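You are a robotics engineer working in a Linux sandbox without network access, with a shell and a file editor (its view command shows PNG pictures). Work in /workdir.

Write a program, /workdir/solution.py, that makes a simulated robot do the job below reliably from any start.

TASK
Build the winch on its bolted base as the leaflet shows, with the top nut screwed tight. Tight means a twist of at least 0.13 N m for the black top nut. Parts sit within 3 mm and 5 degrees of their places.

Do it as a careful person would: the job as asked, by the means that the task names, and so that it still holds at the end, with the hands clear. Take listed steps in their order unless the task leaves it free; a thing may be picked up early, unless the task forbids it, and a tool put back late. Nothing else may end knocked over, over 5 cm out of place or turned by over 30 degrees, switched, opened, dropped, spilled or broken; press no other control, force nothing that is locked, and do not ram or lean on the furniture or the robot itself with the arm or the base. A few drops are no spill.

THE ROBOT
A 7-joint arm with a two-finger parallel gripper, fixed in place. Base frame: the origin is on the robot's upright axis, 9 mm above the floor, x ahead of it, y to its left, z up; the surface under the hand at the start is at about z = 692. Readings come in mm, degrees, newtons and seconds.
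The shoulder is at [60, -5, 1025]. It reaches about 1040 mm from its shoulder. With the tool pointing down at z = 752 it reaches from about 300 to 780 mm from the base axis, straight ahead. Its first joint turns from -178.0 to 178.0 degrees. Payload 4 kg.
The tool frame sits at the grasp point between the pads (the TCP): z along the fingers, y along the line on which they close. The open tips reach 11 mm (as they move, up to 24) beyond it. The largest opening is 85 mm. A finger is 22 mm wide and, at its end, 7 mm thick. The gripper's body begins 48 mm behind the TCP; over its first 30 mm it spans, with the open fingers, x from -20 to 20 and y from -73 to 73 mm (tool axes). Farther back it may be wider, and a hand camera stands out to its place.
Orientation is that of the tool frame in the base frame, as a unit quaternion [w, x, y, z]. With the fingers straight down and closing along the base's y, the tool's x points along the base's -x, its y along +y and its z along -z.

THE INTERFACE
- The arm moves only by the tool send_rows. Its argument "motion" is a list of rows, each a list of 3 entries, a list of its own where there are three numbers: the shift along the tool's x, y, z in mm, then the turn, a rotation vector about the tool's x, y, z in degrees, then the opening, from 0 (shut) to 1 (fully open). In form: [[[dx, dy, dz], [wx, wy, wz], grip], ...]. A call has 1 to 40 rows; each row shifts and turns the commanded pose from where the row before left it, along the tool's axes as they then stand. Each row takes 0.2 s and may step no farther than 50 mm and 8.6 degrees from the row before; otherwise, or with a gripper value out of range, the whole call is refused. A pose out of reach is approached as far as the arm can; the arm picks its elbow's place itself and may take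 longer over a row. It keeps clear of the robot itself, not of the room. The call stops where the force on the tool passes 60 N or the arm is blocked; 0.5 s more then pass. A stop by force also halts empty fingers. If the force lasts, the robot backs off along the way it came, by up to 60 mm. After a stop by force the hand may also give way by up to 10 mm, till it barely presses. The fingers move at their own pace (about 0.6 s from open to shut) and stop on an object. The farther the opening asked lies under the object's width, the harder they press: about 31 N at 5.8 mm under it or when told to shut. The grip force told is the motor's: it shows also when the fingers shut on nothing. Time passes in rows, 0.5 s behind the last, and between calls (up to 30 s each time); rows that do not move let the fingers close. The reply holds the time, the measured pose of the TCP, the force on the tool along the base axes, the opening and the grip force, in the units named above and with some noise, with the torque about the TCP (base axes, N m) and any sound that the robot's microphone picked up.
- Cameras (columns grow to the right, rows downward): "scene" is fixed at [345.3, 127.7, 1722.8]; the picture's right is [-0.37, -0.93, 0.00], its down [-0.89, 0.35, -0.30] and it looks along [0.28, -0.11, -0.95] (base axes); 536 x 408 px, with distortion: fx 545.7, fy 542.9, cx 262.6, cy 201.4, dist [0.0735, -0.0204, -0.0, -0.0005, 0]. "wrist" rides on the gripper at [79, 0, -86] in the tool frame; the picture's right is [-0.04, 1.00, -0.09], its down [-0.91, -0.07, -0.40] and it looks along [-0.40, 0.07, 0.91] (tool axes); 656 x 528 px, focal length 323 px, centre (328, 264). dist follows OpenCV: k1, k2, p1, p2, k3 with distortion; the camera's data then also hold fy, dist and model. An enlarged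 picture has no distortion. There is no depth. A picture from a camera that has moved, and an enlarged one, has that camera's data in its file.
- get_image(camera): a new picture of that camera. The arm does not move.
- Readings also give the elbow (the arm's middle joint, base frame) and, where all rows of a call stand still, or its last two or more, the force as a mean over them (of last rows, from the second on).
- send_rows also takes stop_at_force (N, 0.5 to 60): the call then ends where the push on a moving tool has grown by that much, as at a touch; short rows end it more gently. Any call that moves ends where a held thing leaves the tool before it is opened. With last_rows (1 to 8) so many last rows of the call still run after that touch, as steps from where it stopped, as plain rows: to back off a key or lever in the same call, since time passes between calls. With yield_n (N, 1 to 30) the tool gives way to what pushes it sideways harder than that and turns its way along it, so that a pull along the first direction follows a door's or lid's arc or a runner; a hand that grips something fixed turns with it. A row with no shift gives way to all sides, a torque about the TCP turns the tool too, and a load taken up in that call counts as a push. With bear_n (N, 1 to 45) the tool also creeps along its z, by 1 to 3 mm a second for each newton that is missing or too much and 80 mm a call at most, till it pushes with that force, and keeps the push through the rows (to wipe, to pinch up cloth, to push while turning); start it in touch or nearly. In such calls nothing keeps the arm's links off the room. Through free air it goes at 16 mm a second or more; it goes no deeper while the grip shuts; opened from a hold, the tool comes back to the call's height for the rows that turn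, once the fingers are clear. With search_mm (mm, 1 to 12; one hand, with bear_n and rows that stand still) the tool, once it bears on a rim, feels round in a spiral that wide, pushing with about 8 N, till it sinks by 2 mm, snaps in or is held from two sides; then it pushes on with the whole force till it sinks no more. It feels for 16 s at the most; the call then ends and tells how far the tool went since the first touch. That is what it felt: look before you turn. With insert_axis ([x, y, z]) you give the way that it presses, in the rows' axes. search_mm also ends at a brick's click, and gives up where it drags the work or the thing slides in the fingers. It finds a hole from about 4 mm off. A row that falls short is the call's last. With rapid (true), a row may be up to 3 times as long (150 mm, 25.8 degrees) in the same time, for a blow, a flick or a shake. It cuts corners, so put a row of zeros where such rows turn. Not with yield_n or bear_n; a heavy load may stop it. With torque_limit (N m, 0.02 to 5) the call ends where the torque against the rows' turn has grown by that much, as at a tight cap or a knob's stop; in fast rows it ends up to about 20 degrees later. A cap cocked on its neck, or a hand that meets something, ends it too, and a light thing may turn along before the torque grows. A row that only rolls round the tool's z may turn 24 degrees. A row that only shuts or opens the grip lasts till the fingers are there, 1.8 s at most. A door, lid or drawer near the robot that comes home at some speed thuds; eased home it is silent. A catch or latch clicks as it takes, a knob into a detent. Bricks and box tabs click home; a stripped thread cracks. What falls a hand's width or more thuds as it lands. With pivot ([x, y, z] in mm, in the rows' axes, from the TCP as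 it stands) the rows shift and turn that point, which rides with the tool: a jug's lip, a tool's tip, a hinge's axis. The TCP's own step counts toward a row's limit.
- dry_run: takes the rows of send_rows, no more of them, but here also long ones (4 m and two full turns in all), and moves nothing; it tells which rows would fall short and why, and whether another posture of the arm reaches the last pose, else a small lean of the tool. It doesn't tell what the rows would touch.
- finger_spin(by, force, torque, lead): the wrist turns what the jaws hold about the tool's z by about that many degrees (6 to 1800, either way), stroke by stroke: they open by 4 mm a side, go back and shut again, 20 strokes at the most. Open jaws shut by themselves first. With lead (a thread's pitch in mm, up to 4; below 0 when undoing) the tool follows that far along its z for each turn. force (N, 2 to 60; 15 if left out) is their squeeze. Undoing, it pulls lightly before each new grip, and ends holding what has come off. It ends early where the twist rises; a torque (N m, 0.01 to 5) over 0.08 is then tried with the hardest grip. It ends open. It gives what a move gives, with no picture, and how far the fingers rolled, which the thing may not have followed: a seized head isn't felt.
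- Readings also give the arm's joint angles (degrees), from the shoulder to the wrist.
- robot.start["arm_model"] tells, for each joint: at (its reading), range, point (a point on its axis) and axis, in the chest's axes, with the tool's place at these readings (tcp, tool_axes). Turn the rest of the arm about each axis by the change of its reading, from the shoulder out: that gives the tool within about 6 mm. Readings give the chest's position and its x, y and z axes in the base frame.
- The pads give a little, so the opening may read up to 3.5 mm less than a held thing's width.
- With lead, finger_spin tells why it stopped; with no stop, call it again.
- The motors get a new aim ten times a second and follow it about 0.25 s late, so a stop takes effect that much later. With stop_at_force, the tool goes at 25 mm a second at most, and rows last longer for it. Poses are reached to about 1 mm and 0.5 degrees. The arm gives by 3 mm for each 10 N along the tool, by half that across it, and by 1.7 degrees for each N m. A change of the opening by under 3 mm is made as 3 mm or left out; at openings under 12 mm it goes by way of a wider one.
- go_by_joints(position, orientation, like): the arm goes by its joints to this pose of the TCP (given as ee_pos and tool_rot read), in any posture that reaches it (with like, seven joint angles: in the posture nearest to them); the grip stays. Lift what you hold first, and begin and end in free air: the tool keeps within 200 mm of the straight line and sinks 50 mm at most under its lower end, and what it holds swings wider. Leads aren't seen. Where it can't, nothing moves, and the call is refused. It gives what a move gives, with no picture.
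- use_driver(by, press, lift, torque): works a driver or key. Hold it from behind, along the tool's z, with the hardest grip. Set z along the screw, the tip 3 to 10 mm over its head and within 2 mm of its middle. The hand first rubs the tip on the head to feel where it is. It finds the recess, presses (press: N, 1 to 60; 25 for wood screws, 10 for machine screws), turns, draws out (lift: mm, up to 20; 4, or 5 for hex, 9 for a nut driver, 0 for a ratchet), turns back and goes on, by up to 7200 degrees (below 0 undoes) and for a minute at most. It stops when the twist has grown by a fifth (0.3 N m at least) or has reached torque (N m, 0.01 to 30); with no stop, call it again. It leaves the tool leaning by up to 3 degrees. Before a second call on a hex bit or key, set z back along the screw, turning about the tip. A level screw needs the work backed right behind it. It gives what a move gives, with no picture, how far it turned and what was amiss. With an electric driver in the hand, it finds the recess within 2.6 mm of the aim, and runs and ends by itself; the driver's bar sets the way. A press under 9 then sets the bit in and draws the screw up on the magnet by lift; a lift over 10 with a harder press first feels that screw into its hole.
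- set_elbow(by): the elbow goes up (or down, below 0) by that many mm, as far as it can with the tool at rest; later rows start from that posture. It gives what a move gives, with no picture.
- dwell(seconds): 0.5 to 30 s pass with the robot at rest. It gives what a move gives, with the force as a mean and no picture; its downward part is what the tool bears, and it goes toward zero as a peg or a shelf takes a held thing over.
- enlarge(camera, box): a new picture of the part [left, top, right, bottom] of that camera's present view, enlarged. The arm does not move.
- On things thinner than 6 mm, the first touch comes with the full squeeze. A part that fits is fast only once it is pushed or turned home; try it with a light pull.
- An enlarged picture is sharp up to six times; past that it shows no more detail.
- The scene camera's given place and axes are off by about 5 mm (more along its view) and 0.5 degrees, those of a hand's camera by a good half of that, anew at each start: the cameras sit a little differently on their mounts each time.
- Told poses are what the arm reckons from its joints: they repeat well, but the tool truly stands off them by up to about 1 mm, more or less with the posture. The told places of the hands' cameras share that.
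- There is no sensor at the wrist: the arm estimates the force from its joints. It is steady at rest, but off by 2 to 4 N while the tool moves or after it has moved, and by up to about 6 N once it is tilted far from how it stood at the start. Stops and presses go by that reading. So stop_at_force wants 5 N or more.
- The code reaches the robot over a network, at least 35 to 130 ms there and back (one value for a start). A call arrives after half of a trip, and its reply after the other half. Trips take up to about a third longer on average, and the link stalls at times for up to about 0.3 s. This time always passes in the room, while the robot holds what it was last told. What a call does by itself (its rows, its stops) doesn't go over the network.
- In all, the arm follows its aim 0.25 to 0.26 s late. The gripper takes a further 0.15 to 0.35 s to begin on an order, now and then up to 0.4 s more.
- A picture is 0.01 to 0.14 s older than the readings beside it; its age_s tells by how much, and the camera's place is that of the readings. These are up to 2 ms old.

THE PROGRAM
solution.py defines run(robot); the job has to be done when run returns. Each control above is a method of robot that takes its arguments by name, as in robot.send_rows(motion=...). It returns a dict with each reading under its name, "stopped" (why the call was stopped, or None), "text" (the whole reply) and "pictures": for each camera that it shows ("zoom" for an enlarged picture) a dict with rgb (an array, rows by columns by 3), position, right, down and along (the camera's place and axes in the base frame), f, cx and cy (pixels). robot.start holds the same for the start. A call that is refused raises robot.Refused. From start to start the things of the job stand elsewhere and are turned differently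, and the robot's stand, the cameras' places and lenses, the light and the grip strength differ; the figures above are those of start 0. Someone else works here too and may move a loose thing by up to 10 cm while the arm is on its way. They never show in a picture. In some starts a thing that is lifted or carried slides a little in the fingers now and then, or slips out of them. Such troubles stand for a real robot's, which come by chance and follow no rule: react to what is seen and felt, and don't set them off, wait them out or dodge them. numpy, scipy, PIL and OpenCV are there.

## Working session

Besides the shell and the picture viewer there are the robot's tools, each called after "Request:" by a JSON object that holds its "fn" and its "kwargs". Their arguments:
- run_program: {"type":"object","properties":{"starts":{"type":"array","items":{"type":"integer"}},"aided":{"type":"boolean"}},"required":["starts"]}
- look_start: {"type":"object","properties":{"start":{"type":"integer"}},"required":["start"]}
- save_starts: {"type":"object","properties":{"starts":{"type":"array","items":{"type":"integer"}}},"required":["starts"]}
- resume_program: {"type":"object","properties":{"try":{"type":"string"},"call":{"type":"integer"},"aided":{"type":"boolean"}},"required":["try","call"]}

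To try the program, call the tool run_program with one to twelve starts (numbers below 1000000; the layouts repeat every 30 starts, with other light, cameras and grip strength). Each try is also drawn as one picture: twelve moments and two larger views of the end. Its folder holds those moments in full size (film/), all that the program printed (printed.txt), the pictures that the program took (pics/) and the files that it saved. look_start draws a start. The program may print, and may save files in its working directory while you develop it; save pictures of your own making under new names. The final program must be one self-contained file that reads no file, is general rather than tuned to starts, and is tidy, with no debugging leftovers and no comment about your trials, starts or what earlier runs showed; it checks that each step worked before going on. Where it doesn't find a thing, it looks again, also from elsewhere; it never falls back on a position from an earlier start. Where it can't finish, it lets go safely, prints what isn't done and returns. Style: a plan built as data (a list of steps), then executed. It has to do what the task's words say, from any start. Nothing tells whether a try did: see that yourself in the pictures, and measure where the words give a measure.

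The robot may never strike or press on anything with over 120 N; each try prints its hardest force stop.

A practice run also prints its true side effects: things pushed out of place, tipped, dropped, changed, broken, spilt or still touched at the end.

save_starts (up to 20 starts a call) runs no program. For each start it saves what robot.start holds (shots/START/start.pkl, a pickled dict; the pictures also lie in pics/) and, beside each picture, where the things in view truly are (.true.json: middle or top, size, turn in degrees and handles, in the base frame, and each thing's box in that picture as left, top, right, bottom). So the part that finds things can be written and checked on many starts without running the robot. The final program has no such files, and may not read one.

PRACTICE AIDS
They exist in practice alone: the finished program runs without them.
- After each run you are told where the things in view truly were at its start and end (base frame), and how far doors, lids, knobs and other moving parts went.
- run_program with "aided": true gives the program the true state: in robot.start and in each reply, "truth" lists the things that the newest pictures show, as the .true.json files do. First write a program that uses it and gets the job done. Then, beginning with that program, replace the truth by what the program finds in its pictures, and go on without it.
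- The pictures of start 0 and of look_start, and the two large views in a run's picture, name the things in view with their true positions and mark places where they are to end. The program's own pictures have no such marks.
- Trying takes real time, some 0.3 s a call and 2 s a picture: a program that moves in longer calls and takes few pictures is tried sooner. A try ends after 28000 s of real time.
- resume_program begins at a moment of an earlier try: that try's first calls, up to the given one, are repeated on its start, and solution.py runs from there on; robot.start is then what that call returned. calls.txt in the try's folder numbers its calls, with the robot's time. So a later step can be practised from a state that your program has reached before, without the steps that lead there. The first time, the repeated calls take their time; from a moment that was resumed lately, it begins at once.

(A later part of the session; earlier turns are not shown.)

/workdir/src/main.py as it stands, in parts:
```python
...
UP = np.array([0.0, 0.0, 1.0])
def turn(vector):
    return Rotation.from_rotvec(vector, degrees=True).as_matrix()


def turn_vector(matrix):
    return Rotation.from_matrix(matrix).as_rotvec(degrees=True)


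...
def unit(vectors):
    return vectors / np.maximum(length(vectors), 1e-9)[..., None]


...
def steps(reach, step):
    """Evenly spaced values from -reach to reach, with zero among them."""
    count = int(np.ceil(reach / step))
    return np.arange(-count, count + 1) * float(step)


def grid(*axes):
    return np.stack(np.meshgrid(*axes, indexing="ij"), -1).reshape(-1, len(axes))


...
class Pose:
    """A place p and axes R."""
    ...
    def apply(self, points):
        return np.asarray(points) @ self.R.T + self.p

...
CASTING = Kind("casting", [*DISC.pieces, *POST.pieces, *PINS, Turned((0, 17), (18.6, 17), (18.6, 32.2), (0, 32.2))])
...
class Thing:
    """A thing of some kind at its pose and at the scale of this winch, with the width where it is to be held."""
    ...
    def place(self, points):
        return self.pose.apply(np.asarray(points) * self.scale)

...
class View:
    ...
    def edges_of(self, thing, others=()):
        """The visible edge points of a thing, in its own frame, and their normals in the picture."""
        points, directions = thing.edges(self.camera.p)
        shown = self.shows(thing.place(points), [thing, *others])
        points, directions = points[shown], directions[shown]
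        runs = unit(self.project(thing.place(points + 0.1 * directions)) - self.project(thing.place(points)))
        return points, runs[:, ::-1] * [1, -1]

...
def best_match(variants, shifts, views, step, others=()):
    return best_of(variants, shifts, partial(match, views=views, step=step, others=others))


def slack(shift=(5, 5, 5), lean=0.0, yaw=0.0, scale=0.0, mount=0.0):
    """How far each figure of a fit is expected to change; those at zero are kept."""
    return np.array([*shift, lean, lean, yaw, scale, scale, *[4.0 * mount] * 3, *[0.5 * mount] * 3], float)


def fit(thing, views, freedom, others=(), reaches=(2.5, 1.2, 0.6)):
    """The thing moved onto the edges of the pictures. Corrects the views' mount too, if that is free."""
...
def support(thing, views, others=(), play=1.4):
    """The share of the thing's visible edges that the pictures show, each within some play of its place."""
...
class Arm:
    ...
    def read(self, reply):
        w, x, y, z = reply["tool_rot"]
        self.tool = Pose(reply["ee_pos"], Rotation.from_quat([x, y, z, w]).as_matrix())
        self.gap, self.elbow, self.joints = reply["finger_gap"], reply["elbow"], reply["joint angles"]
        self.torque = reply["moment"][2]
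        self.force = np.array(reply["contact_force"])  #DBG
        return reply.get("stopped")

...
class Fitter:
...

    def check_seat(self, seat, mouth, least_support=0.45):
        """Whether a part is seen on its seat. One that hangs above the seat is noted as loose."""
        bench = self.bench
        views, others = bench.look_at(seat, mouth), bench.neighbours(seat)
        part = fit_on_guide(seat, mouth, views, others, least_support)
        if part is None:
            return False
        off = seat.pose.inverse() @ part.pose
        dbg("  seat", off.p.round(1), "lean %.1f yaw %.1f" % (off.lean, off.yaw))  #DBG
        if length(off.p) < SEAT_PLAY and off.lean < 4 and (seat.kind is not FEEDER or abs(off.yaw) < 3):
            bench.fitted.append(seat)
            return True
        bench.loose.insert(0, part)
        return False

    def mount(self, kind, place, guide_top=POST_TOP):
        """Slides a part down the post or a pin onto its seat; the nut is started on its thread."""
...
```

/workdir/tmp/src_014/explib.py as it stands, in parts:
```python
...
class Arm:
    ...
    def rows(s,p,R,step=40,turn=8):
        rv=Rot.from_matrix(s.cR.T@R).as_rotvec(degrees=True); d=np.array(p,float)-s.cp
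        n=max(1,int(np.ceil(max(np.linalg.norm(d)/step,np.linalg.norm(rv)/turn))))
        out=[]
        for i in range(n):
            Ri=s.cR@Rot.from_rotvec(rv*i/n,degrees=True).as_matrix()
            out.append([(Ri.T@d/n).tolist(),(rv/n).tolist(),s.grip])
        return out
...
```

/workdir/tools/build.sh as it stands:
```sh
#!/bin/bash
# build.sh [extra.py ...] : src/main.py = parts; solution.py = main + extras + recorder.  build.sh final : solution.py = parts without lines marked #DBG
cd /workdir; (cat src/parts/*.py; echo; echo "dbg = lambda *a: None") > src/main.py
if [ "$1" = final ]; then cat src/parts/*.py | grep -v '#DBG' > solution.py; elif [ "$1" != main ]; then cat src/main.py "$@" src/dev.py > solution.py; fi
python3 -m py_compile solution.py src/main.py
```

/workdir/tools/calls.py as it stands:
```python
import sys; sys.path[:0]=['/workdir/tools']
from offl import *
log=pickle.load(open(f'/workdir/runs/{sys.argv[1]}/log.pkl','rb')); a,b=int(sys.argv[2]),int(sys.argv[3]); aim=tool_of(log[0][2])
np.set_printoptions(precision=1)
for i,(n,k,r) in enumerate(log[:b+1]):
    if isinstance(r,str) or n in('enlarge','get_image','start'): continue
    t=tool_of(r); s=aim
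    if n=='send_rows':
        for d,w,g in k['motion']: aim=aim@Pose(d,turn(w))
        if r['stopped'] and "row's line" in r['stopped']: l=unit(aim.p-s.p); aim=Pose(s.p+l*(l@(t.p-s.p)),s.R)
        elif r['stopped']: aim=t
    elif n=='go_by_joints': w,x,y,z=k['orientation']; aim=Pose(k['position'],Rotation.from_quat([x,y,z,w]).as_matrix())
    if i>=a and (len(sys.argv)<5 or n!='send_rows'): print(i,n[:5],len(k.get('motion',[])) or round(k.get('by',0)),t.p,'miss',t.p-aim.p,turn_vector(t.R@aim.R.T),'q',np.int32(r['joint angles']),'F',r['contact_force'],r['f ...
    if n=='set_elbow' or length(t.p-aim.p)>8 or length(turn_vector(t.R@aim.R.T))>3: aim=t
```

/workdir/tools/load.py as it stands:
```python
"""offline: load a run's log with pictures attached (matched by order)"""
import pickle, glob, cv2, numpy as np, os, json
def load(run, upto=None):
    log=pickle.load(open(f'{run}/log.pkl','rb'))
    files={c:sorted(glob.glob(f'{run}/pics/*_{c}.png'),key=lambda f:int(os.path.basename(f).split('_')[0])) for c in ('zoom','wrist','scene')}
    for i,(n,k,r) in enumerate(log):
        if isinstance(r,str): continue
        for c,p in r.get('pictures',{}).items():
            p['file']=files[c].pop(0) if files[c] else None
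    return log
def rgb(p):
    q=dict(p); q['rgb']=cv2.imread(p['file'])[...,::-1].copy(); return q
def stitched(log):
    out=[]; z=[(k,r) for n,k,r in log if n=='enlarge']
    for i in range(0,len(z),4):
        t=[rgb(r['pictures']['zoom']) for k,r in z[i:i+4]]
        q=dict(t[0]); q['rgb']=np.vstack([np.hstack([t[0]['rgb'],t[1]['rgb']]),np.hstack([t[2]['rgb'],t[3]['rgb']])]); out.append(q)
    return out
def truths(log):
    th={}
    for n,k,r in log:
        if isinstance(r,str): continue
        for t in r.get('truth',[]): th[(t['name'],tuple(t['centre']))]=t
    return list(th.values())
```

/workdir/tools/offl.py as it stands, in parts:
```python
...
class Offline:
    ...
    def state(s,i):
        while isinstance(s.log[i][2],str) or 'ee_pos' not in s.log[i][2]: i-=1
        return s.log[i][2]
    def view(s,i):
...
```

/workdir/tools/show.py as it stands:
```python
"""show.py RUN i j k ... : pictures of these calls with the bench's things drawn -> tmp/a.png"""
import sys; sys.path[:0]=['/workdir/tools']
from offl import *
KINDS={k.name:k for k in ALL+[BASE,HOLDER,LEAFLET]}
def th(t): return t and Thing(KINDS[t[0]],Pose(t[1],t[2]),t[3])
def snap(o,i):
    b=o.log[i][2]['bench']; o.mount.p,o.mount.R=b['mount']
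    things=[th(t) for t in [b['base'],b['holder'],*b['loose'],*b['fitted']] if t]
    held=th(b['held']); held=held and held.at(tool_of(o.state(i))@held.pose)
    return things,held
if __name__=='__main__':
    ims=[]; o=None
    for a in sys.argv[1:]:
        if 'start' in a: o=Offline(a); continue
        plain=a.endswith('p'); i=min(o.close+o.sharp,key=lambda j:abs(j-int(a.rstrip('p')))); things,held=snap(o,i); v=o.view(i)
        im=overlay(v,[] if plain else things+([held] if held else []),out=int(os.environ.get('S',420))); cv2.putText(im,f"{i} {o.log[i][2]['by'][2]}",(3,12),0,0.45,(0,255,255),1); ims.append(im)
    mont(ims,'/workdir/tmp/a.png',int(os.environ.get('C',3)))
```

View /workdir/tmp/a.png

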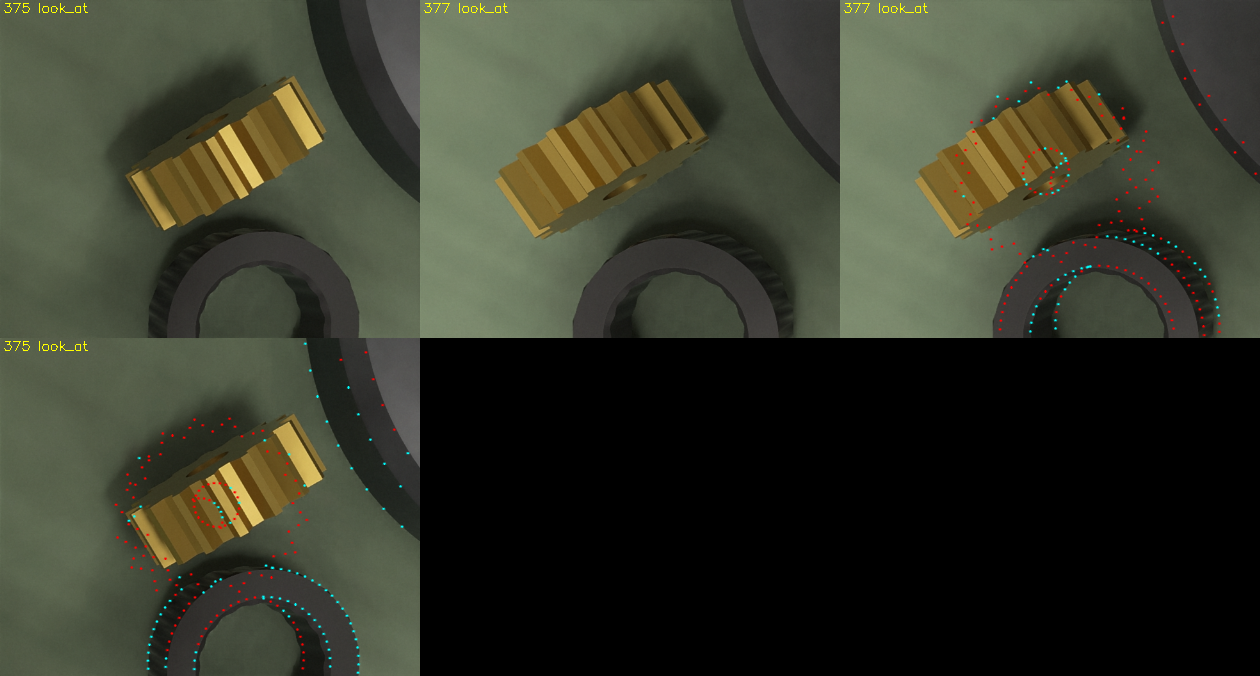

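```bash
cd /workdir && python3 tools/calls.py 030_start49 60 90; grep " base " runs/024_start19/printed.txt; grep -h "before\|seat" runs/024_start19/printed.txt | sed 's/  */ /g' | head -12; python3 tools/show.py 030_start49 63 65 71 76 87 89 2>&1 | tail -3; sed -n 60,75p runs/030_start49/calls.txt | cut -c1-150
```

```text
62 send_ 12 [352.3 198.1 787.6] miss [-0.6  0.1  0.9] [0.1 0.  0.1] q [ 37  29  -4 139 -60 -12  33] F [0.9, -1.3, 1.3] 85.2  
64 send_ 13 [407.1 -36.4 788.1] miss [-1.2 -0.2  0.8] [-0.1  0.1 -0. ] q [-26  30 -18 140 -16  -6  41] F [1.7, 0.6, -0.1] 85.2  
67 send_ 1 [407.1 -36.4 788.2] miss [-1.2 -0.2  0.9] [-0.2  0.  -0.1] q [-26  30 -18 140 -16  -6  41] F [1.7, 0.5, -0.1] 45.2  
68 send_ 11 [432.6  86.3 734.3] miss [-0.6 -0.2  0.2] [ 0.1  0.2 -0.2] q [ 23  46  15 107 -17  41  15] F [0.1, 0.9, 1.0] 45.2  
69 send_ 3 [432.5  86.2 731.7] miss [-0.2 -0.   1. ] [-0.1 -0.   0.1] q [ 23  47  16 107 -17  40  15] F [0.2, 0.4, 1.4] 45.2  
70 send_ 3 [431.7  86.2 727.8] miss [-0.7  0.1  0.4] [ 0.3  0.1 -0. ] q [ 23  47  15 107 -18  40  16] F [0.1, 0.2, -0.3] 45.2  
72 send_ 8 [433.5  88.1 706.5] miss [-0.7 -0.1  0.4] [ 0.1 -0.  -0.3] q [ 23  50  14 107 -18  37  15] F [-1.7, -0.6, 0.8] 45.2  
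73 send_ 1 [433.5  88.  706.6] miss [-0.7 -0.2  0.5] [ 0.1 -0.  -0.3] q [ 23  50  14 107 -18  37  15] F [-1.8, -0.5, 0.8] 30.0  
74 send_ 6 [433.6  88.5 726.4] miss [-0.6  0.2  0.3] [ 0.1 -0.  -0.3] q [ 23  47  15 107 -17  39  15] F [-0.2, -0.8, -0.4] 30.0  
75 send_ 21 [550.8 198.9 742.9] miss [-0.4  0.1 -0.3] [ 0.   0.1 -0.3] q [30 55  6 79  4 54 45] F [0.7, -0.4, 1.1] 30.0  
77 send_ 16 [551.7 199.6 746.3] miss [-0.2 -0.9 -0.1] [-0.1  0.3 -0.4] q [30 55  6 78  4 54 45] F [0.6, 0.0, 0.4] 30.0  
79 send_ 18 [554.3 201.4 749.1] miss [-0.1 -0.7  0.3] [-0.   0.2  0.1] q [31 58  9 71  0 63 34] F [-0.3, -0.1, 1.3] 30.0  
81 send_ 4 [554.1 201.8 745.1] miss [-0.3 -0.3  0.3] [0.  0.2 0.1] q [31 58  9 71  0 63 34] F [0.1, 0.0, 1.3] 30.0  
82 send_ 3 [554.1 201.8 743.3] miss [-0.5  0.1  1. ] [0.2 0.  0.1] q [31 58  9 71  0 63 34] F [-0.2, -0.6, 1.6] 30.0  
83 send_ 9 [554.7 200.8 726.4] miss [-0.2 -0.4  3. ] [-0.   0.4  0.1] q [31 60  9 70  0 62 34] F [-3.4, -1.6, 5.8] 30.0  
84 send_ 1 [554.8 200.8 726.4] miss [-0.1 -0.4  3. ] [-0.   0.4  0.1] q [31 60  9 70  0 62 34] F [-0.8, -0.6, 1.1] 45.6  
85 send_ 6 [554.9 201.2 748.8] miss [0.1 0.1 1.4] [-0.   0.4  0.1] q [31 58  9 70  0 64 34] F [-0.4, -0.9, -0.6] 45.6  
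86 send_ 20 [477.9 246.  803. ] miss [ 0.1 -0.1  0.5] [-0.3 -0.1 -0.1] q [ 41  34  12 117 -17  11   5] F [0.9, -1.4, -0.3] 45.6  
88 send_ 9 [514.8 152.5 863.8] miss [-0.3 -0.3  0.6] [-0.2 -0.2 -0.3] q [ 23  26   8 115 -14  21  16] F [0.9, -0.6, -0.5] 45.6  
90 send_ 13 [545.9 372.6 786. ] miss [-0.2 -0.2  0.5] [-0.1  0.2 -0. ] q [ 38  46   3  90 -12  25  17] F [0.8, -1.3, 0.4] 45.6  
  #0 === step 0 find the base and the parts attempt 0
  #61 base [553.9 158.3 677. ] [0.945 0.945 0.949] yaw -84.2
 #77 before [-0.16 -0.19 0. ] support 0.91
 #97 before [-0.65 0.37 0. ] support 0.97
 #111 seat [-0.1 0.3 0. ] lean 0.0 yaw -5.8
 #121 before [-0.11 -0.08 0. ] support 0.99
 #136 seat [ 0.1 0.4 -0.3] lean 0.0 yaw 1.8
 #157 before [ 0.22 -0.28 0. ] support 0.94
 #175 seat [ 0.4 -0.1 -0.1] lean 0.0 yaw -0.0
 #185 before [0.32 0.3 0. ] support 0.96
 #200 seat [ 0.1 -0.5 -0.1] lean 0.0 yaw -0.0
 #211 before [0.05 0.2 0. ] support 1.00
 #226 seat [ 0.6 0.4 -0.3] lean 0.0 yaw -0.0
 #236 before [0.16 0.4 0. ] support 0.89
60 91.9 s enlarge
61 92.0 s enlarge
62 124.9 s send_rows
63 125.0 s enlarge
64 128.2 s send_rows
65 128.2 s enlarge
66 128.3 s get_image
67 131.1 s send_rows
68 134.0 s send_rows
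69 135.1 s send_rows
70 136.3 s send_rows
71 136.3 s enlarge
72 138.6 s send_rows
73 140.3 s send_rows
74 142.0 s send_rows
75 147.0 s send_rows
```

View /workdir/tmp/a.png

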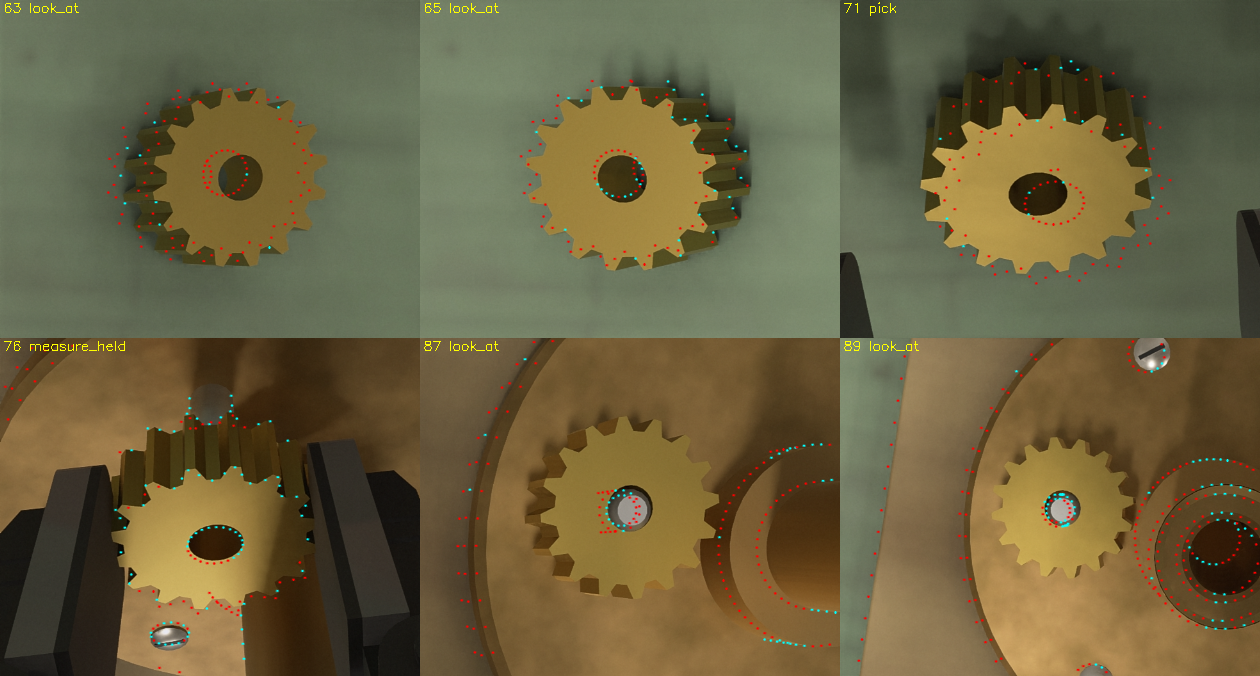

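```bash
cd /workdir && cat tools/offl.py; cat > tmp/t50.py <<'E'
import sys; sys.path[:0]=['/workdir/tools']
from show import *
for run in sys.argv[1:]:
    o=Offline(run)
    idx=[i for i in o.close if 'calibrate' in o.log[i][2]['by']]
    snap(o,idx[0]); b0=th(o.log[idx[0]][2]['bench']['base']); print(run,'before',o.mount.p.round(2),turn_vector(o.mount.R).round(2),b0.pose.p.round(1),b0.scale.round(3))
    j=next(i for i in o.close if i>idx[-1]); snap(o,j); b=th(o.log[j][2]['bench']['base'])
    print(' after',o.mount.p.round(2),turn_vector(o.mount.R).round(2),b.pose.p.round(1),b.scale.round(3))
    c=Thing(CASTING,b.pose,b.scale)
    vs=[o.view(i) for i in idx]
    print(' support',round(support(c,vs,play=.3),2))
    for i,v in zip(idx,vs):
        f=fit(c,[v],slack((5,5,0)),reaches=(3,1.5,.7,.4))
        print('  ',i,'%.2f'%support(c,[v],play=.3),'%.2f'%support(f,[v],play=.3),(f.pose.p-c.pose.p).round(2)[:2], o.state(i)['joint angles'])
E
export OMP_NUM_THREADS=1 OPENBLAS_NUM_THREADS=1; timeout 300 python3 tmp/t50.py 030_start49 030_start48
```

```text
import sys,time; sys.path[:0]=['/workdir/tools','/workdir/src']
from load import *; from draw import *; from mont import mont
from main import *
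import main
np.set_printoptions(suppress=True,linewidth=170,precision=2)
def tool_of(r):
    w,x,y,z=r['tool_rot']; return Pose(r['ee_pos'],Rotation.from_quat([x,y,z,w]).as_matrix())
class Offline:
    def __init__(s,run):
        s.log=load(run if '/' in run else 'runs/'+run); s.mount=Pose([0,0,0]); s.palette=None
        s.sharp=[i for i,(n,k,r) in enumerate(s.log) if n=='enlarge' and k['box']==[0,0,328,264] and i+3<len(s.log) and s.log[i+3][0]=='enlarge']
        tiles={i+j for i in s.sharp for j in range(4)}
        s.close=[i for i,(n,k,r) in enumerate(s.log) if n=='enlarge' and i not in tiles]
        s.wide=[i for i,(n,k,r) in enumerate(s.log) if n=='get_image']
    def state(s,i):
        while isinstance(s.log[i][2],str) or 'ee_pos' not in s.log[i][2]: i-=1
        return s.log[i][2]
    def view(s,i):
        r=s.state(i); pic=lambda j:rgb(list(s.log[j][2]['pictures'].values())[0])
        if i in s.sharp:
            ps=[pic(i+j) for j in range(4)]
            a,b,c,d=(p['rgb'] for p in ps); p={**ps[0],'rgb':joined(joined(a,b,1),joined(c,d,1),0)}
        else: p=pic(i)
        v=View(p,s.mount,tool_of(r),r['finger_gap'])
        if i not in s.close:
            if s.palette is None and s.sharp and i!=s.sharp[0]: s.view(s.sharp[0])
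            s.palette=v.name_colours(s.palette)
        return v
    def views(s,idx): return [s.view(i) for i in idx]
def calibrated(run):
    "offline, survey views, base (cached)"
    o=Offline(run); vs=o.views(o.sharp[:5]); f=f'/workdir/tmp/cal_{run}.pkl'
    if not os.path.exists(f):
        base=find_base(vs,o.log[0][2]['ee_pos'][2]-np.arange(200,430,4)); cv=o.views(o.close[:15]); c=Thing(CASTING,base.pose,base.scale)
        c=best_match([c], grid(steps(3, 1.5), steps(3, 1.5), steps(9, 1.5)), cv, 3)
        c=fit(c, cv, slack(yaw=3, scale=0.03, mount=1), reaches=(5, 3, 1.5, 0.7, 0.4)); pickle.dump((o.mount,c.pose,c.scale),open(f,'wb'))
    m,p,sc=pickle.load(open(f,'rb')); o.mount.p,o.mount.R=m.p,m.R
    return o,vs,Thing(BASE,p,sc)
ALL=[GEAR,GEAR,WASHER,BEARING,SPACER,BEARING,DRUM,LOWER_JAW,RED_RING,UPPER_JAW,FEEDER,NUT,SPINDLE]
short=lambda k:k.name.split()[-2 if 'jaw' in k.name or 'arm' in k.name else -1][:4]
def true_things(s):
    th={}
    for c in ('scene','wrist'):
        for t in json.load(open(f'/workdir/shots/{s}/pics/000_{c}.true.json'))['things']: th[(t['name'],tuple(t['centre']))]=t
    return list(th.values())
030_start49 before [ 0.1  -3.59  1.46] [-0.5   0.04 -0.21] [555.3 160.  675.8] [0.95 0.95 0.95]
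 after [ 0.53 -1.25  1.57] [-0.4   0.15 -0.1 ] [553.4 158.6 676. ] [0.95 0.95 0.96]
 support 0.68
   35 0.92 0.92 [-0.01  0.04] [18.8, 24.3, -10.0, 101.9, 10.5, 39.8, -16.7]
   36 0.91 0.91 [-0.02  0.01] [18.8, 24.3, -10.0, 101.9, 10.5, 39.8, -16.7]
   38 0.94 0.94 [0.04 0.  ] [0.5, 27.4, -12.6, 104.1, 6.6, 34.5, 1.8]
   39 0.94 0.94 [ 0.03 -0.02] [0.5, 27.4, -12.6, 104.1, 6.6, 34.5, 1.8]
   42 0.81 0.89 [ 0.04 -0.34] [41.5, 43.3, 16.3, 79.4, 10.4, 59.2, -97.0]
   43 0.69 0.66 [-0.32  0.15] [41.5, 43.3, 16.3, 79.4, 10.4, 59.2, -97.0]
   45 0.91 0.90 [0.06 0.09] [20.4, 42.1, 4.2, 88.6, -3.5, 49.5, -77.3]
   47 0.98 0.97 [ 0.08 -0.  ] [12.3, 59.0, -14.9, 49.7, 11.2, 90.3, -6.1]
   48 0.87 0.87 [-0.11  0.16] [12.3, 59.0, -14.9, 49.7, 11.2, 90.3, -6.1]
   51 0.98 0.99 [-0.09 -0.12] [11.8, 43.0, -10.1, 88.1, 9.2, 49.9, -7.2]
   54 0.89 0.89 [-0.01 -0.  ] [7.9, 43.5, -16.5, 88.5, 14.6, 49.8, 68.5]
   57 0.29 0.89 [ 1.03 -0.34] [0.6, 43.3, -4.4, 78.5, -19.3, 61.3, 103.9]
   58 0.25 0.70 [ 1.45 -0.32] [0.6, 43.3, -4.4, 78.5, -19.3, 61.3, 103.9]
   60 0.24 0.83 [ 0.   -1.92] [24.7, 33.1, 9.6, 118.1, -49.8, 6.6, 48.5]
   61 0.19 0.72 [-0.03 -2.02] [24.7, 33.1, 9.6, 118.1, -49.8, 6.6, 48.5]
030_start48 before [-2.4  -0.66 -4.52] [0.15 0.02 0.23] [575.   -9.1 698.4] [0.93 0.93 1.07]
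 after [-1.84 -0.77 -5.03] [0.08 0.02 0.33] [574.9  -9.7 699.7] [0.93 0.93 1.06]
 support 0.9
   35 0.94 0.94 [-0.01 -0.  ] [-0.2, 21.1, -9.8, 98.9, 8.2, 46.0, -14.2]
   36 0.93 0.94 [-0.04 -0.  ] [-0.2, 21.1, -9.8, 98.9, 8.2, 46.0, -14.2]
   38 0.95 0.95 [-0.03 -0.01] [-17.1, 23.4, -10.4, 102.4, 3.2, 39.6, 4.8]
   39 0.92 0.92 [-0.05 -0.  ] [-17.1, 23.4, -10.4, 102.4, 3.2, 39.6, 4.8]
   41 0.94 0.95 [-0.06 -0.01] [26.8, 40.9, 23.5, 78.2, 5.5, 63.2, -92.2]
   42 0.91 0.84 [-0.18 -0.09] [26.8, 40.9, 23.5, 78.2, 5.5, 63.2, -92.2]
   44 0.92 0.92 [ 0.11 -0.09] [6.4, 38.7, 12.4, 88.3, -9.3, 54.0, -72.1]
   46 0.99 1.00 [-0.04 -0.01] [-4.1, 56.0, -8.1, 48.2, 5.7, 94.4, -3.3]
   47 0.93 0.93 [0.02 0.03] [-4.1, 56.0, -8.1, 48.2, 5.7, 94.4, -3.3]
   50 0.97 0.97 [ 0.01 -0.05] [-7.5, 39.2, -10.4, 87.8, 8.2, 53.4, -6.4]
   53 0.95 0.94 [ 0.1  -0.02] [-8.2, 39.4, -11.6, 87.5, 9.1, 53.9, 72.6]
   56 0.95 0.95 [0.02 0.  ] [-22.6, 40.9, -12.0, 76.7, -13.5, 64.8, 98.4]
   57 0.95 0.94 [-0.07  0.18] [-22.6, 40.9, -12.0, 76.7, -13.5, 64.8, 98.4]
   59 0.66 0.92 [0.  0.6] [7.7, 28.0, 12.2, 118.0, -34.4, 11.0, 33.4]
   60 0.69 0.88 [-0.01  0.62] [7.7, 28.0, 12.2, 118.0, -34.4, 11.0, 33.4]
```

```bash
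cd /workdir && cat > tmp/t51.py <<'E'
import sys,glob,re; import numpy as np
for d in sorted(glob.glob('runs/0[123]*_start*')):
    t=open(d+'/printed.txt').read()
    s=np.array([[float(x) for x in m.split()] for m in re.findall(r'seat \[([^\]]*)\]',t)])
    b=np.array([[float(x) for x in m.split()] for m in re.findall(r'before \[([^\]]*)\] support (?:0\.[6-9]|1)',t)])
    if len(s)>5 or '030' in d: print(d[5:],len(s),'seat',np.sort(np.linalg.norm(s,axis=1))[::-1][:4].round(1),'before',np.sort(np.linalg.norm(b,axis=1))[::-1][:4].round(1) if len(b) else '', 'lowers',t.count('lower ['))
E
python3 tmp/t51.py; python3 -c "
import pickle; l=pickle.load(open('runs/030_start49/log.pkl','rb')); import json; print(json.dumps(l[0][2]['arm_model'],default=str)); print(l[0][2]['joint angles'], l[0][2]['ee_pos'], l[0][2]['chest position'])"
```

```text
014_start0 14 seat [1.9 1.9 1.7 1.7] before [0.7 0.4 0.4 0.4] lowers 23
014_start2 15 seat [1.  0.9 0.9 0.8] before [0.6 0.5 0.5 0.4] lowers 15
015_start1 14 seat [1.1 0.9 0.8 0.8] before [0.6 0.5 0.4 0.4] lowers 13
015_start3 14 seat [0.9 0.9 0.9 0.8] before [0.7 0.5 0.5 0.5] lowers 14
015_start4 11 seat [6.3 0.8 0.6 0.6] before [0.6 0.5 0.3 0.2] lowers 11
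015_start5 14 seat [1.2 1.2 1.1 0.9] before [0.6 0.5 0.5 0.5] lowers 14
016_start10 14 seat [1.1 0.9 0.7 0.7] before [0.5 0.5 0.4 0.4] lowers 13
016_start11 14 seat [0.9 0.9 0.9 0.8] before [0.7 0.6 0.6 0.5] lowers 14
016_start4 6 seat [1.4 1.2 0.8 0.7] before [0.4 0.3 0.2 0.2] lowers 6
016_start6 14 seat [1.  1.  1.  0.8] before [0.8 0.8 0.7 0.4] lowers 14
016_start7 14 seat [1.4 1.1 1.1 1.1] before [0.5 0.4 0.4 0.3] lowers 13
016_start8 14 seat [1.7 1.1 1.1 1. ] before [0.5 0.4 0.4 0.4] lowers 13
018_start1 10 seat [1.1 0.8 0.8 0.5] before [0.5 0.5 0.5 0.4] lowers 10
018_start5 8 seat [1.3 1.1 0.9 0.9] before [0.8 0.6 0.6 0.5] lowers 9
018_start6 7 seat [1.4 1.2 1.1 1. ] before [1.3 0.5 0.3 0.3] lowers 7
018_start9 6 seat [0.5 0.3 0.3 0.3] before [0.4 0.3 0.2 0.2] lowers 5
019_start4 7 seat [1.6 1.5 0.9 0.8] before [0.5 0.5 0.4 0.4] lowers 10
019_start7 7 seat [2.  1.3 1.1 1. ] before [1.5 0.5 0.3 0.3] lowers 9
019_start9 7 seat [1.5 1.1 1.1 1. ] before [0.3 0.2 0.2 0.2] lowers 11
020_start12 14 seat [1.3 1.1 0.9 0.9] before [1.  0.5 0.5 0.5] lowers 15
020_start13 14 seat [0.9 0.8 0.8 0.7] before [0.5 0.3 0.3 0.3] lowers 18
020_start14 14 seat [1.1 1.  0.9 0.7] before [0.5 0.4 0.3 0.3] lowers 13
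020_start15 14 seat [1.3 1.  1.  0.9] before [0.5 0.4 0.4 0.3] lowers 16
020_start16 10 seat [0.9 0.8 0.8 0.7] before [0.5 0.3 0.3 0.2] lowers 10
020_start17 14 seat [1.  1.  0.9 0.8] before [0.7 0.5 0.4 0.4] lowers 14
024_start16 14 seat [1.1 1.  0.9 0.9] before [1.  0.6 0.5 0.4] lowers 14
024_start18 13 seat [1.2 1.2 1.1 1.1] before [0.7 0.5 0.4 0.4] lowers 25
024_start19 14 seat [1.2 0.8 0.7 0.7] before [0.7 0.5 0.5 0.4] lowers 14
024_start20 14 seat [1.  0.9 0.7 0.7] before [0.3 0.3 0.3 0.3] lowers 14
024_start21 14 seat [0.9 0.9 0.8 0.7] before [1.  0.6 0.5 0.4] lowers 15
024_start22 14 seat [1.3 0.9 0.9 0.8] before [0.6 0.6 0.5 0.5] lowers 13
030_start33 14 seat [1.2 1.1 1.  0.9] before [1.2 0.7 0.5 0.5] lowers 15
030_start35 14 seat [1.2 1.1 1.1 1. ] before [1.6 1.6 1.5 1.3] lowers 18
030_start39 14 seat [1.4 1.3 1.3 1.2] before [0.9 0.5 0.4 0.4] lowers 13
030_start46 14 seat [1.5 1.2 1.1 0.9] before [0.5 0.4 0.4 0.3] lowers 16
030_start48 14 seat [1.4 1.2 1.2 0.9] before [0.6 0.5 0.5 0.4] lowers 13
030_start49 1 seat [2.1] before [2.7 0.1] lowers 1
{"at": [7.97, 23.23, 46.25, 82.32, -16.94, 81.39, -141.68], "range": [[-175.0, 175.0], [-126.0, 126.0], [-175.0, 175.0], [2.0, 145.0], [-175.0, 175.0], [-117.0, 117.0], [-175.0, 175.0]], "point": [[60.0, 0.0, -128.4], [60.7, -5.3, 0.0], [143.8, -0.1, 193.3], [229.5, 16.3, 384.8], [394.7, -106.8, 352.3], [476.9, -171.7, 336.7], [477.7, -171.3, 169.2]], "axis": [[0.0, 0.0, 1.0], [-0.1387, 0.9903, 0.0], [-0.3906, -0.0547, -0.9189], [0.5615, 0.7769, -0.2849], [-0.7752, 0.6143, 0.1475], [0.6215, 0.7834, 0.0035], [-0.0039, -0.0014, 1.0]], "slides": [false, false, false, false, false, false, false], "tcp": [478.2, -171.1, 27.2], "tool_axes": [[-1.0, 0.0018, -0.0039], [0.0017, 1.0, 0.0014], [0.0039, 0.0014, -1.0]]}
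[8.0, 23.2, 46.2, 82.3, -16.9, 81.4, -141.7] [478.3, -171.2, 1051.9] [-0.1, 0.0, 1024.9]
```

```bash
cd /workdir && cat > tmp/t52.py <<'E'
import sys; sys.path[:0]=['/workdir/tools']
from show import *
def axes_at(m,q,chest):
    T=Pose([0,0,0]); out=[]
    for a,p,q0,qq in zip(np.array(m['axis']),np.array(m['point']),m['at'],q):
        out.append((T.R@a,T.apply(p)+chest)); R=turn(a*(qq-q0)); T=T@Pose(p-R@p,R)
    return out,T.apply(m['tcp'])+chest
for run in sys.argv[1:]:
    o=Offline(run); m=o.log[0][2]['arm_model']; chest=np.array(o.log[0][2]['chest position'])
    cal=[i for i in o.close if 'calibrate' in o.log[i][2]['by']]
    idx=cal+[i for i in o.close if 'check_seat' in o.log[i][2]['by'] and len(o.log[i][2]['bench']['fitted'])<6][:12]
    j=next(i for i in o.close if i>cal[-1]); snap(o,j); b=th(o.log[j][2]['bench']['base'])
    c=Thing(CASTING,b.pose,b.scale); rows=[]; rhs=[]; used=[]
    for i in idx:
        v=o.view(i); others=list(map(th,o.log[i][2]['bench']['fitted']))
        f=fit(best_match([c],grid(steps(3,.5),steps(3,.5),[0]),[v],1,others),[v],slack((5,5,0)),others,reaches=(1.5,.7,.4))
        if support(f,[v],others,play=.3)<.55: continue
        pts=c.place(v.edges_of(c,others)[0]).mean(0); d=f.pose.p-c.pose.p
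        cam=v.camera; ray=unit(pts-cam.p); B=np.array([unit(np.cross(ray,[0,1,0])),unit(np.cross(ray,np.cross(ray,[0,1,0])))])
        ax,tcp=axes_at(m,o.state(i)['joint angles'],chest)
        cols=[np.eye(3)[k] for k in range(3)]+[UP*(pts[2]-b.pose.p[2])/100]+[-cam.R[:,k] for k in range(3)]+[-np.cross(cam.R[:,k],pts-cam.p)*np.pi/180 for k in range(3)]+[-np.cross(a,pts-p)*np.pi/180 for a,p in ax]
        rows.append(B@np.array(cols).T); rhs.append(B@d); used.append(i)
    A=np.vstack(rows); y=np.concatenate(rhs)
    print(run,len(used),'raw rms %.2f max %.2f'%(y.std(),abs(y).max()))
    for jp in (1e-6,0.05,0.2):
        pri=np.array([3,3,3,1,3,3,3,.5,.5,.5]+[jp]*7)
        x=np.linalg.solve(A.T@A/.15**2+np.diag(pri**-2),A.T@y/.15**2); r=y-A@x
        print('  prior',jp,'rms %.2f max %.2f'%(r.std(),abs(r).max()),x[:4].round(1),x[10:].round(2))
E
export OMP_NUM_THREADS=1 OPENBLAS_NUM_THREADS=1; timeout 500 python3 tmp/t52.py 030_start49 030_start48 030_start35 030_start39 030_start46 030_start33 019_start7 016_start8
```

```text
030_start49 27 raw rms 0.58 max 2.02
  prior 1e-06 rms 0.46 max 1.51 [ 0.4  0.1  1.3 -2.5] [-0. -0.  0. -0.  0.  0. -0.]
  prior 0.05 rms 0.14 max 0.41 [ 0.6 -1.3  2.8 -0.9] [ 0.01 -0.1   0.11 -0.12  0.06  0.26 -0.  ]
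  prior 0.2 rms 0.13 max 0.30 [ 0.7 -0.9  2.7 -0.6] [ 0.13 -0.07  0.18 -0.16  0.07  0.29 -0.  ]
030_start48 27 raw rms 0.21 max 0.68
  prior 1e-06 rms 0.18 max 0.45 [-0.1  0.1 -0.1 -0.1] [-0.  0.  0. -0. -0. -0. -0.]
  prior 0.05 rms 0.09 max 0.26 [ 0.7 -0.4 -0.5  0.1] [-0.01 -0.02  0.05 -0.01 -0.03 -0.07  0.  ]
  prior 0.2 rms 0.09 max 0.23 [ 0.6 -0.9 -0.2  0.2] [-0.05 -0.11  0.06  0.05 -0.02 -0.1   0.  ]
030_start35 27 raw rms 0.24 max 0.92
  prior 1e-06 rms 0.19 max 0.57 [-0.1  0.1 -0.2  0.5] [ 0.  0.  0.  0. -0.  0. -0.]
  prior 0.05 rms 0.10 max 0.23 [-0.6  0.9  0.6  0.3] [-0.01 -0.   -0.02 -0.01 -0.11  0.09  0.  ]
  prior 0.2 rms 0.09 max 0.24 [-0.7  0.4  0.6  0.2] [-0.12  0.05 -0.06 -0.05 -0.15  0.12  0.02]
030_start39 27 raw rms 0.22 max 0.71
  prior 1e-06 rms 0.14 max 0.42 [ 0.1 -0.1  0.4 -0.2] [-0.  0. -0.  0.  0.  0. -0.]
  prior 0.05 rms 0.11 max 0.29 [-0.5 -0.3  0.5 -0.6] [-0.01  0.03 -0.01  0.02  0.03  0.03 -0.  ]
  prior 0.2 rms 0.10 max 0.25 [-0.4 -0.9  0.4 -0.7] [-0.1   0.09 -0.03 -0.02  0.03  0.04 -0.02]
030_start46 25 raw rms 0.14 max 0.46
  prior 1e-06 rms 0.10 max 0.24 [ 0.  -0.  -0.1 -0. ] [-0. -0. -0. -0. -0. -0.  0.]
  prior 0.05 rms 0.09 max 0.23 [ 0.3 -0.  -0.3  0.2] [-0.03  0.01 -0.02 -0.03 -0.01 -0.    0.  ]
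  prior 0.2 rms 0.08 max 0.21 [ 1.  -1.4 -0.5  0.2] [-0.23  0.07 -0.05 -0.08 -0.02  0.02  0.01]
030_start33 25 raw rms 0.16 max 0.53
  prior 1e-06 rms 0.10 max 0.27 [ 0.  -0.   0.6 -0.6] [ 0. -0. -0. -0.  0.  0.  0.]
  prior 0.05 rms 0.09 max 0.23 [ 0.2 -0.1  0.8 -0.5] [ 0.01 -0.01 -0.01 -0.03  0.03  0.02  0.  ]
  prior 0.2 rms 0.09 max 0.24 [ 0.2  0.1  0.9 -0.4] [ 0.03  0.02 -0.01 -0.07  0.04  0.06  0.  ]
019_start7 27 raw rms 0.12 max 0.37
  prior 1e-06 rms 0.10 max 0.27 [-0.   0.   0.1 -0.1] [ 0. -0.  0. -0. -0. -0. -0.]
  prior 0.05 rms 0.09 max 0.26 [ 0.3 -0.2 -0.  -0. ] [ 0.   -0.01  0.03 -0.01  0.   -0.03 -0.  ]
  prior 0.2 rms 0.09 max 0.25 [ 0.4 -0.2 -0.1 -0. ] [ 0.04 -0.03  0.06  0.02  0.01 -0.06 -0.  ]
016_start8 25 raw rms 0.19 max 0.63
  prior 1e-06 rms 0.13 max 0.29 [ 0.1 -0.   0.9 -1.2] [ 0.  0. -0. -0. -0. -0.  0.]
  prior 0.05 rms 0.12 max 0.26 [-0.   0.3  0.9 -1.2] [-0.    0.01 -0.03 -0.   -0.01  0.    0.  ]
  prior 0.2 rms 0.12 max 0.26 [-0.1  0.3  0.8 -1.2] [-0.02  0.03 -0.05 -0.02 -0.02  0.01  0.03]
```

```bash
cd /workdir; cat tools/sub.py; cat tools/resume.py; cat src/dev_drop.py; grep -n "mount" src/parts/*.py | grep -v "Fitter.mount" | cut -c1-150; grep -ln "mount" tools/*.py src/dev*.py
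```

```text
def sub(p,a,b):
    p=p if '/' in p else __import__('glob').glob(f'/workdir/src/parts/{p}*')[0]
    s=open(p).read(); assert s.count(a)==1,(p,a,s.count(a)); open(p,'w').write(s.replace(a,b))
"""resume.py RUN:call:step[:nsteps] ... : builds solution.py that goes on with PLAN[step:] from the bench as logged before that call (case chosen by ee_pos)"""
import sys,pickle,os,numpy as np
def plain(x): return x.tolist() if isinstance(x,np.ndarray) else [plain(y) for y in x] if isinstance(x,(list,tuple)) else x
cases=[]
for a in sys.argv[1:]:
    run,*n=a.split(':'); call,step,n=([*map(int,n),1])[:3]
    log=pickle.load(open(f'/workdir/runs/{run}/log.pkl','rb'))
    s=next(r['bench'] for _,_,r in log[call::-1] if isinstance(r,dict) and 'bench' in r)
    s={k:plain(v) for k,v in s.items()}; s.update(at=plain(log[call][2]['ee_pos']),step=step,n=n); cases.append(s)
    print(a,log[call][2]['t'],[l.strip() for l in open(f'/workdir/runs/{run}/calls.txt') if l.startswith(f'{call} ')])
open('/workdir/tmp/dev_resume.py','w').write(f'''
_CASES={cases!r}
def _restore(self,_S):
    K={{k.name:k for k in _all+[BASE,HOLDER,LEAFLET]}}; th=lambda t:t and Thing(K[t[0]],Pose(t[1],t[2]),t[3]); b=self.bench
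    b.mount.p,b.mount.R=map(np.array,_S['mount']); b.base,b.holder,b.leaflet=(th(_S[k]) for k in ('base','holder','leaflet'))
    b.loose,b.fitted=list(map(th,_S['loose'])),list(map(th,_S['fitted'])); b.ceiling=b.table+310; b.stale=True
    class C: distance=lambda s,p:np.full(p.shape[:-1],999.)
    b.clutter=C(); b.rise(); b.travel(b.station(530,azimuth(b.base.pose.p),16)); b.arm.set_gap(85); b.sharp_look()
_all=[s.arguments[0] for s in PLAN if s.arguments]
def run(robot):
    global PLAN
    S=min(_CASES,key=lambda c:length(np.subtract(c['at'],robot.start['ee_pos'])))
    robot.start['pictures']=robot.get_image(camera='wrist')['pictures']; fitter=Fitter(robot,_all); _restore(fitter,S)
    PLAN=PLAN[S['step']:S['step']+S['n']]+PLAN[-1:]
    for number,step in enumerate(PLAN):
        for fitter.attempt in range(number==0,3):
            checkpoint(fitter,number)
            try:
                step.action(fitter,*step.arguments); break
            except (Trouble,robot.Refused) as trouble:
                print(f"{{step.title}}: {{trouble}}"); fitter.withdraw()
        else:
            globals()['SUMMARY']='NOT DONE'; return
''')
os.system('/workdir/tools/build.sh tmp/dev_resume.py')

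# dev only: lets go of each part once on its way, to exercise the recovery
_follow = Arm.follow; _dropped = set(); _rng = np.random.default_rng()
def _dropping(self, poses, **options):
    import sys
    f = globals().get('FITTER'); held = f and f.bench.held; key = f and len(f.bench.fitted)
    if held and key not in _dropped and sys._getframe(1).f_code.co_name == 'go' and len(poses) > 6:
        _dropped.add(key)
        k = int(_rng.integers(2, min(len(poses), 34))); leg = [self.tool, *poses[:k + 3]]
        rows = [self.row(a.inverse() @ b) for a, b in zip(leg, leg[1:])]
        for r in rows[k - 1:]: r[2] = min(1, (held.width + 4) / FULL_GAP)
        self.read(self.robot.send_rows(motion=rows)); self.set_gap(self.opening)
        dbg('DROP', held.kind.name, (poses[k].p - f.bench.base.pose.p).round())
        return 'the held thing left the tool'
    return _follow(self, poses, **options)
Arm.follow = _dropping
src/parts/30_vision.py:50:    """A picture with its camera. The mount is the camera's true pose in the frame of its told one."""
src/parts/30_vision.py:52:    def __init__(self, picture, mount, tool=None, gap=FULL_GAP):
src/parts/30_vision.py:53:        self.rgb, self.mount, self.tool, self.gap = picture["rgb"], mount, tool, gap
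src/parts/30_vision.py:68:        return self.told @ self.mount
src/parts/30_vision.py:73:    def project(self, points, mount=None):
src/parts/30_vision.py:74:        return self.to_pixels((self.told @ (mount or self.mount)).inverse().apply(points))
src/parts/30_vision.py:205:def slack(shift=(5, 5, 5), lean=0.0, yaw=0.0, scale=0.0, mount=0.0):
src/parts/30_vision.py:207:    return np.array([*shift, lean, lean, yaw, scale, scale, *[4.0 * mount] * 3, *[0.5 * mount] * 3], float)
src/parts/30_vision.py:211:    """The thing moved onto the edges of the pictures. Corrects the views' mount too, if that is free."""
src/parts/30_vision.py:212:    free, mount = freedom > 0, views[0].mount
src/parts/30_vision.py:220:        return Thing(thing.kind, pose, thing.scale + change[[6, 6, 7]]), mount @ Pose(change[8:11], turn(change[11:]))
src/parts/30_vision.py:229:                pixels, *nudged = (view.project(moved.place(points), new_mount) for moved, new_mount in states)
src/parts/30_vision.py:243:    moved, new_mount = changed(values)
src/parts/30_vision.py:244:    mount.p, mount.R = new_mount.p, new_mount.R
src/parts/35_find.py:100:               slack(yaw=3, scale=0.05, mount=1), reaches=(5, 3, 2, 1.2))
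src/parts/50_bench.py:20:        self.mount = Pose([0, 0, 0])
src/parts/50_bench.py:21:        self.lens = View(robot.start["pictures"]["wrist"], self.mount)
src/parts/50_bench.py:110:        return View(picture, self.mount, self.arm.tool, self.arm.gap)
src/parts/50_bench.py:131:        points = (self.arm.tool @ self.bracket @ self.mount).inverse().apply(points)
src/parts/50_bench.py:168:            self.mount.p, self.mount.R = np.zeros(3), np.eye(3)
src/parts/50_bench.py:172:        """Measures the base and the camera's mount together, from all round the post."""
src/parts/50_bench.py:185:        casting = fit(casting, views, slack(yaw=3, scale=0.03, mount=1), reaches=(5, 3, 1.5, 0.7, 0.4))
src/parts/70_steps.py:195:    def mount(self, kind, place, guide_top=POST_TOP):
tools/bench.py
tools/offl.py
tools/resume.py
tools/show.py
src/dev.py
src/dev_topple.py
```

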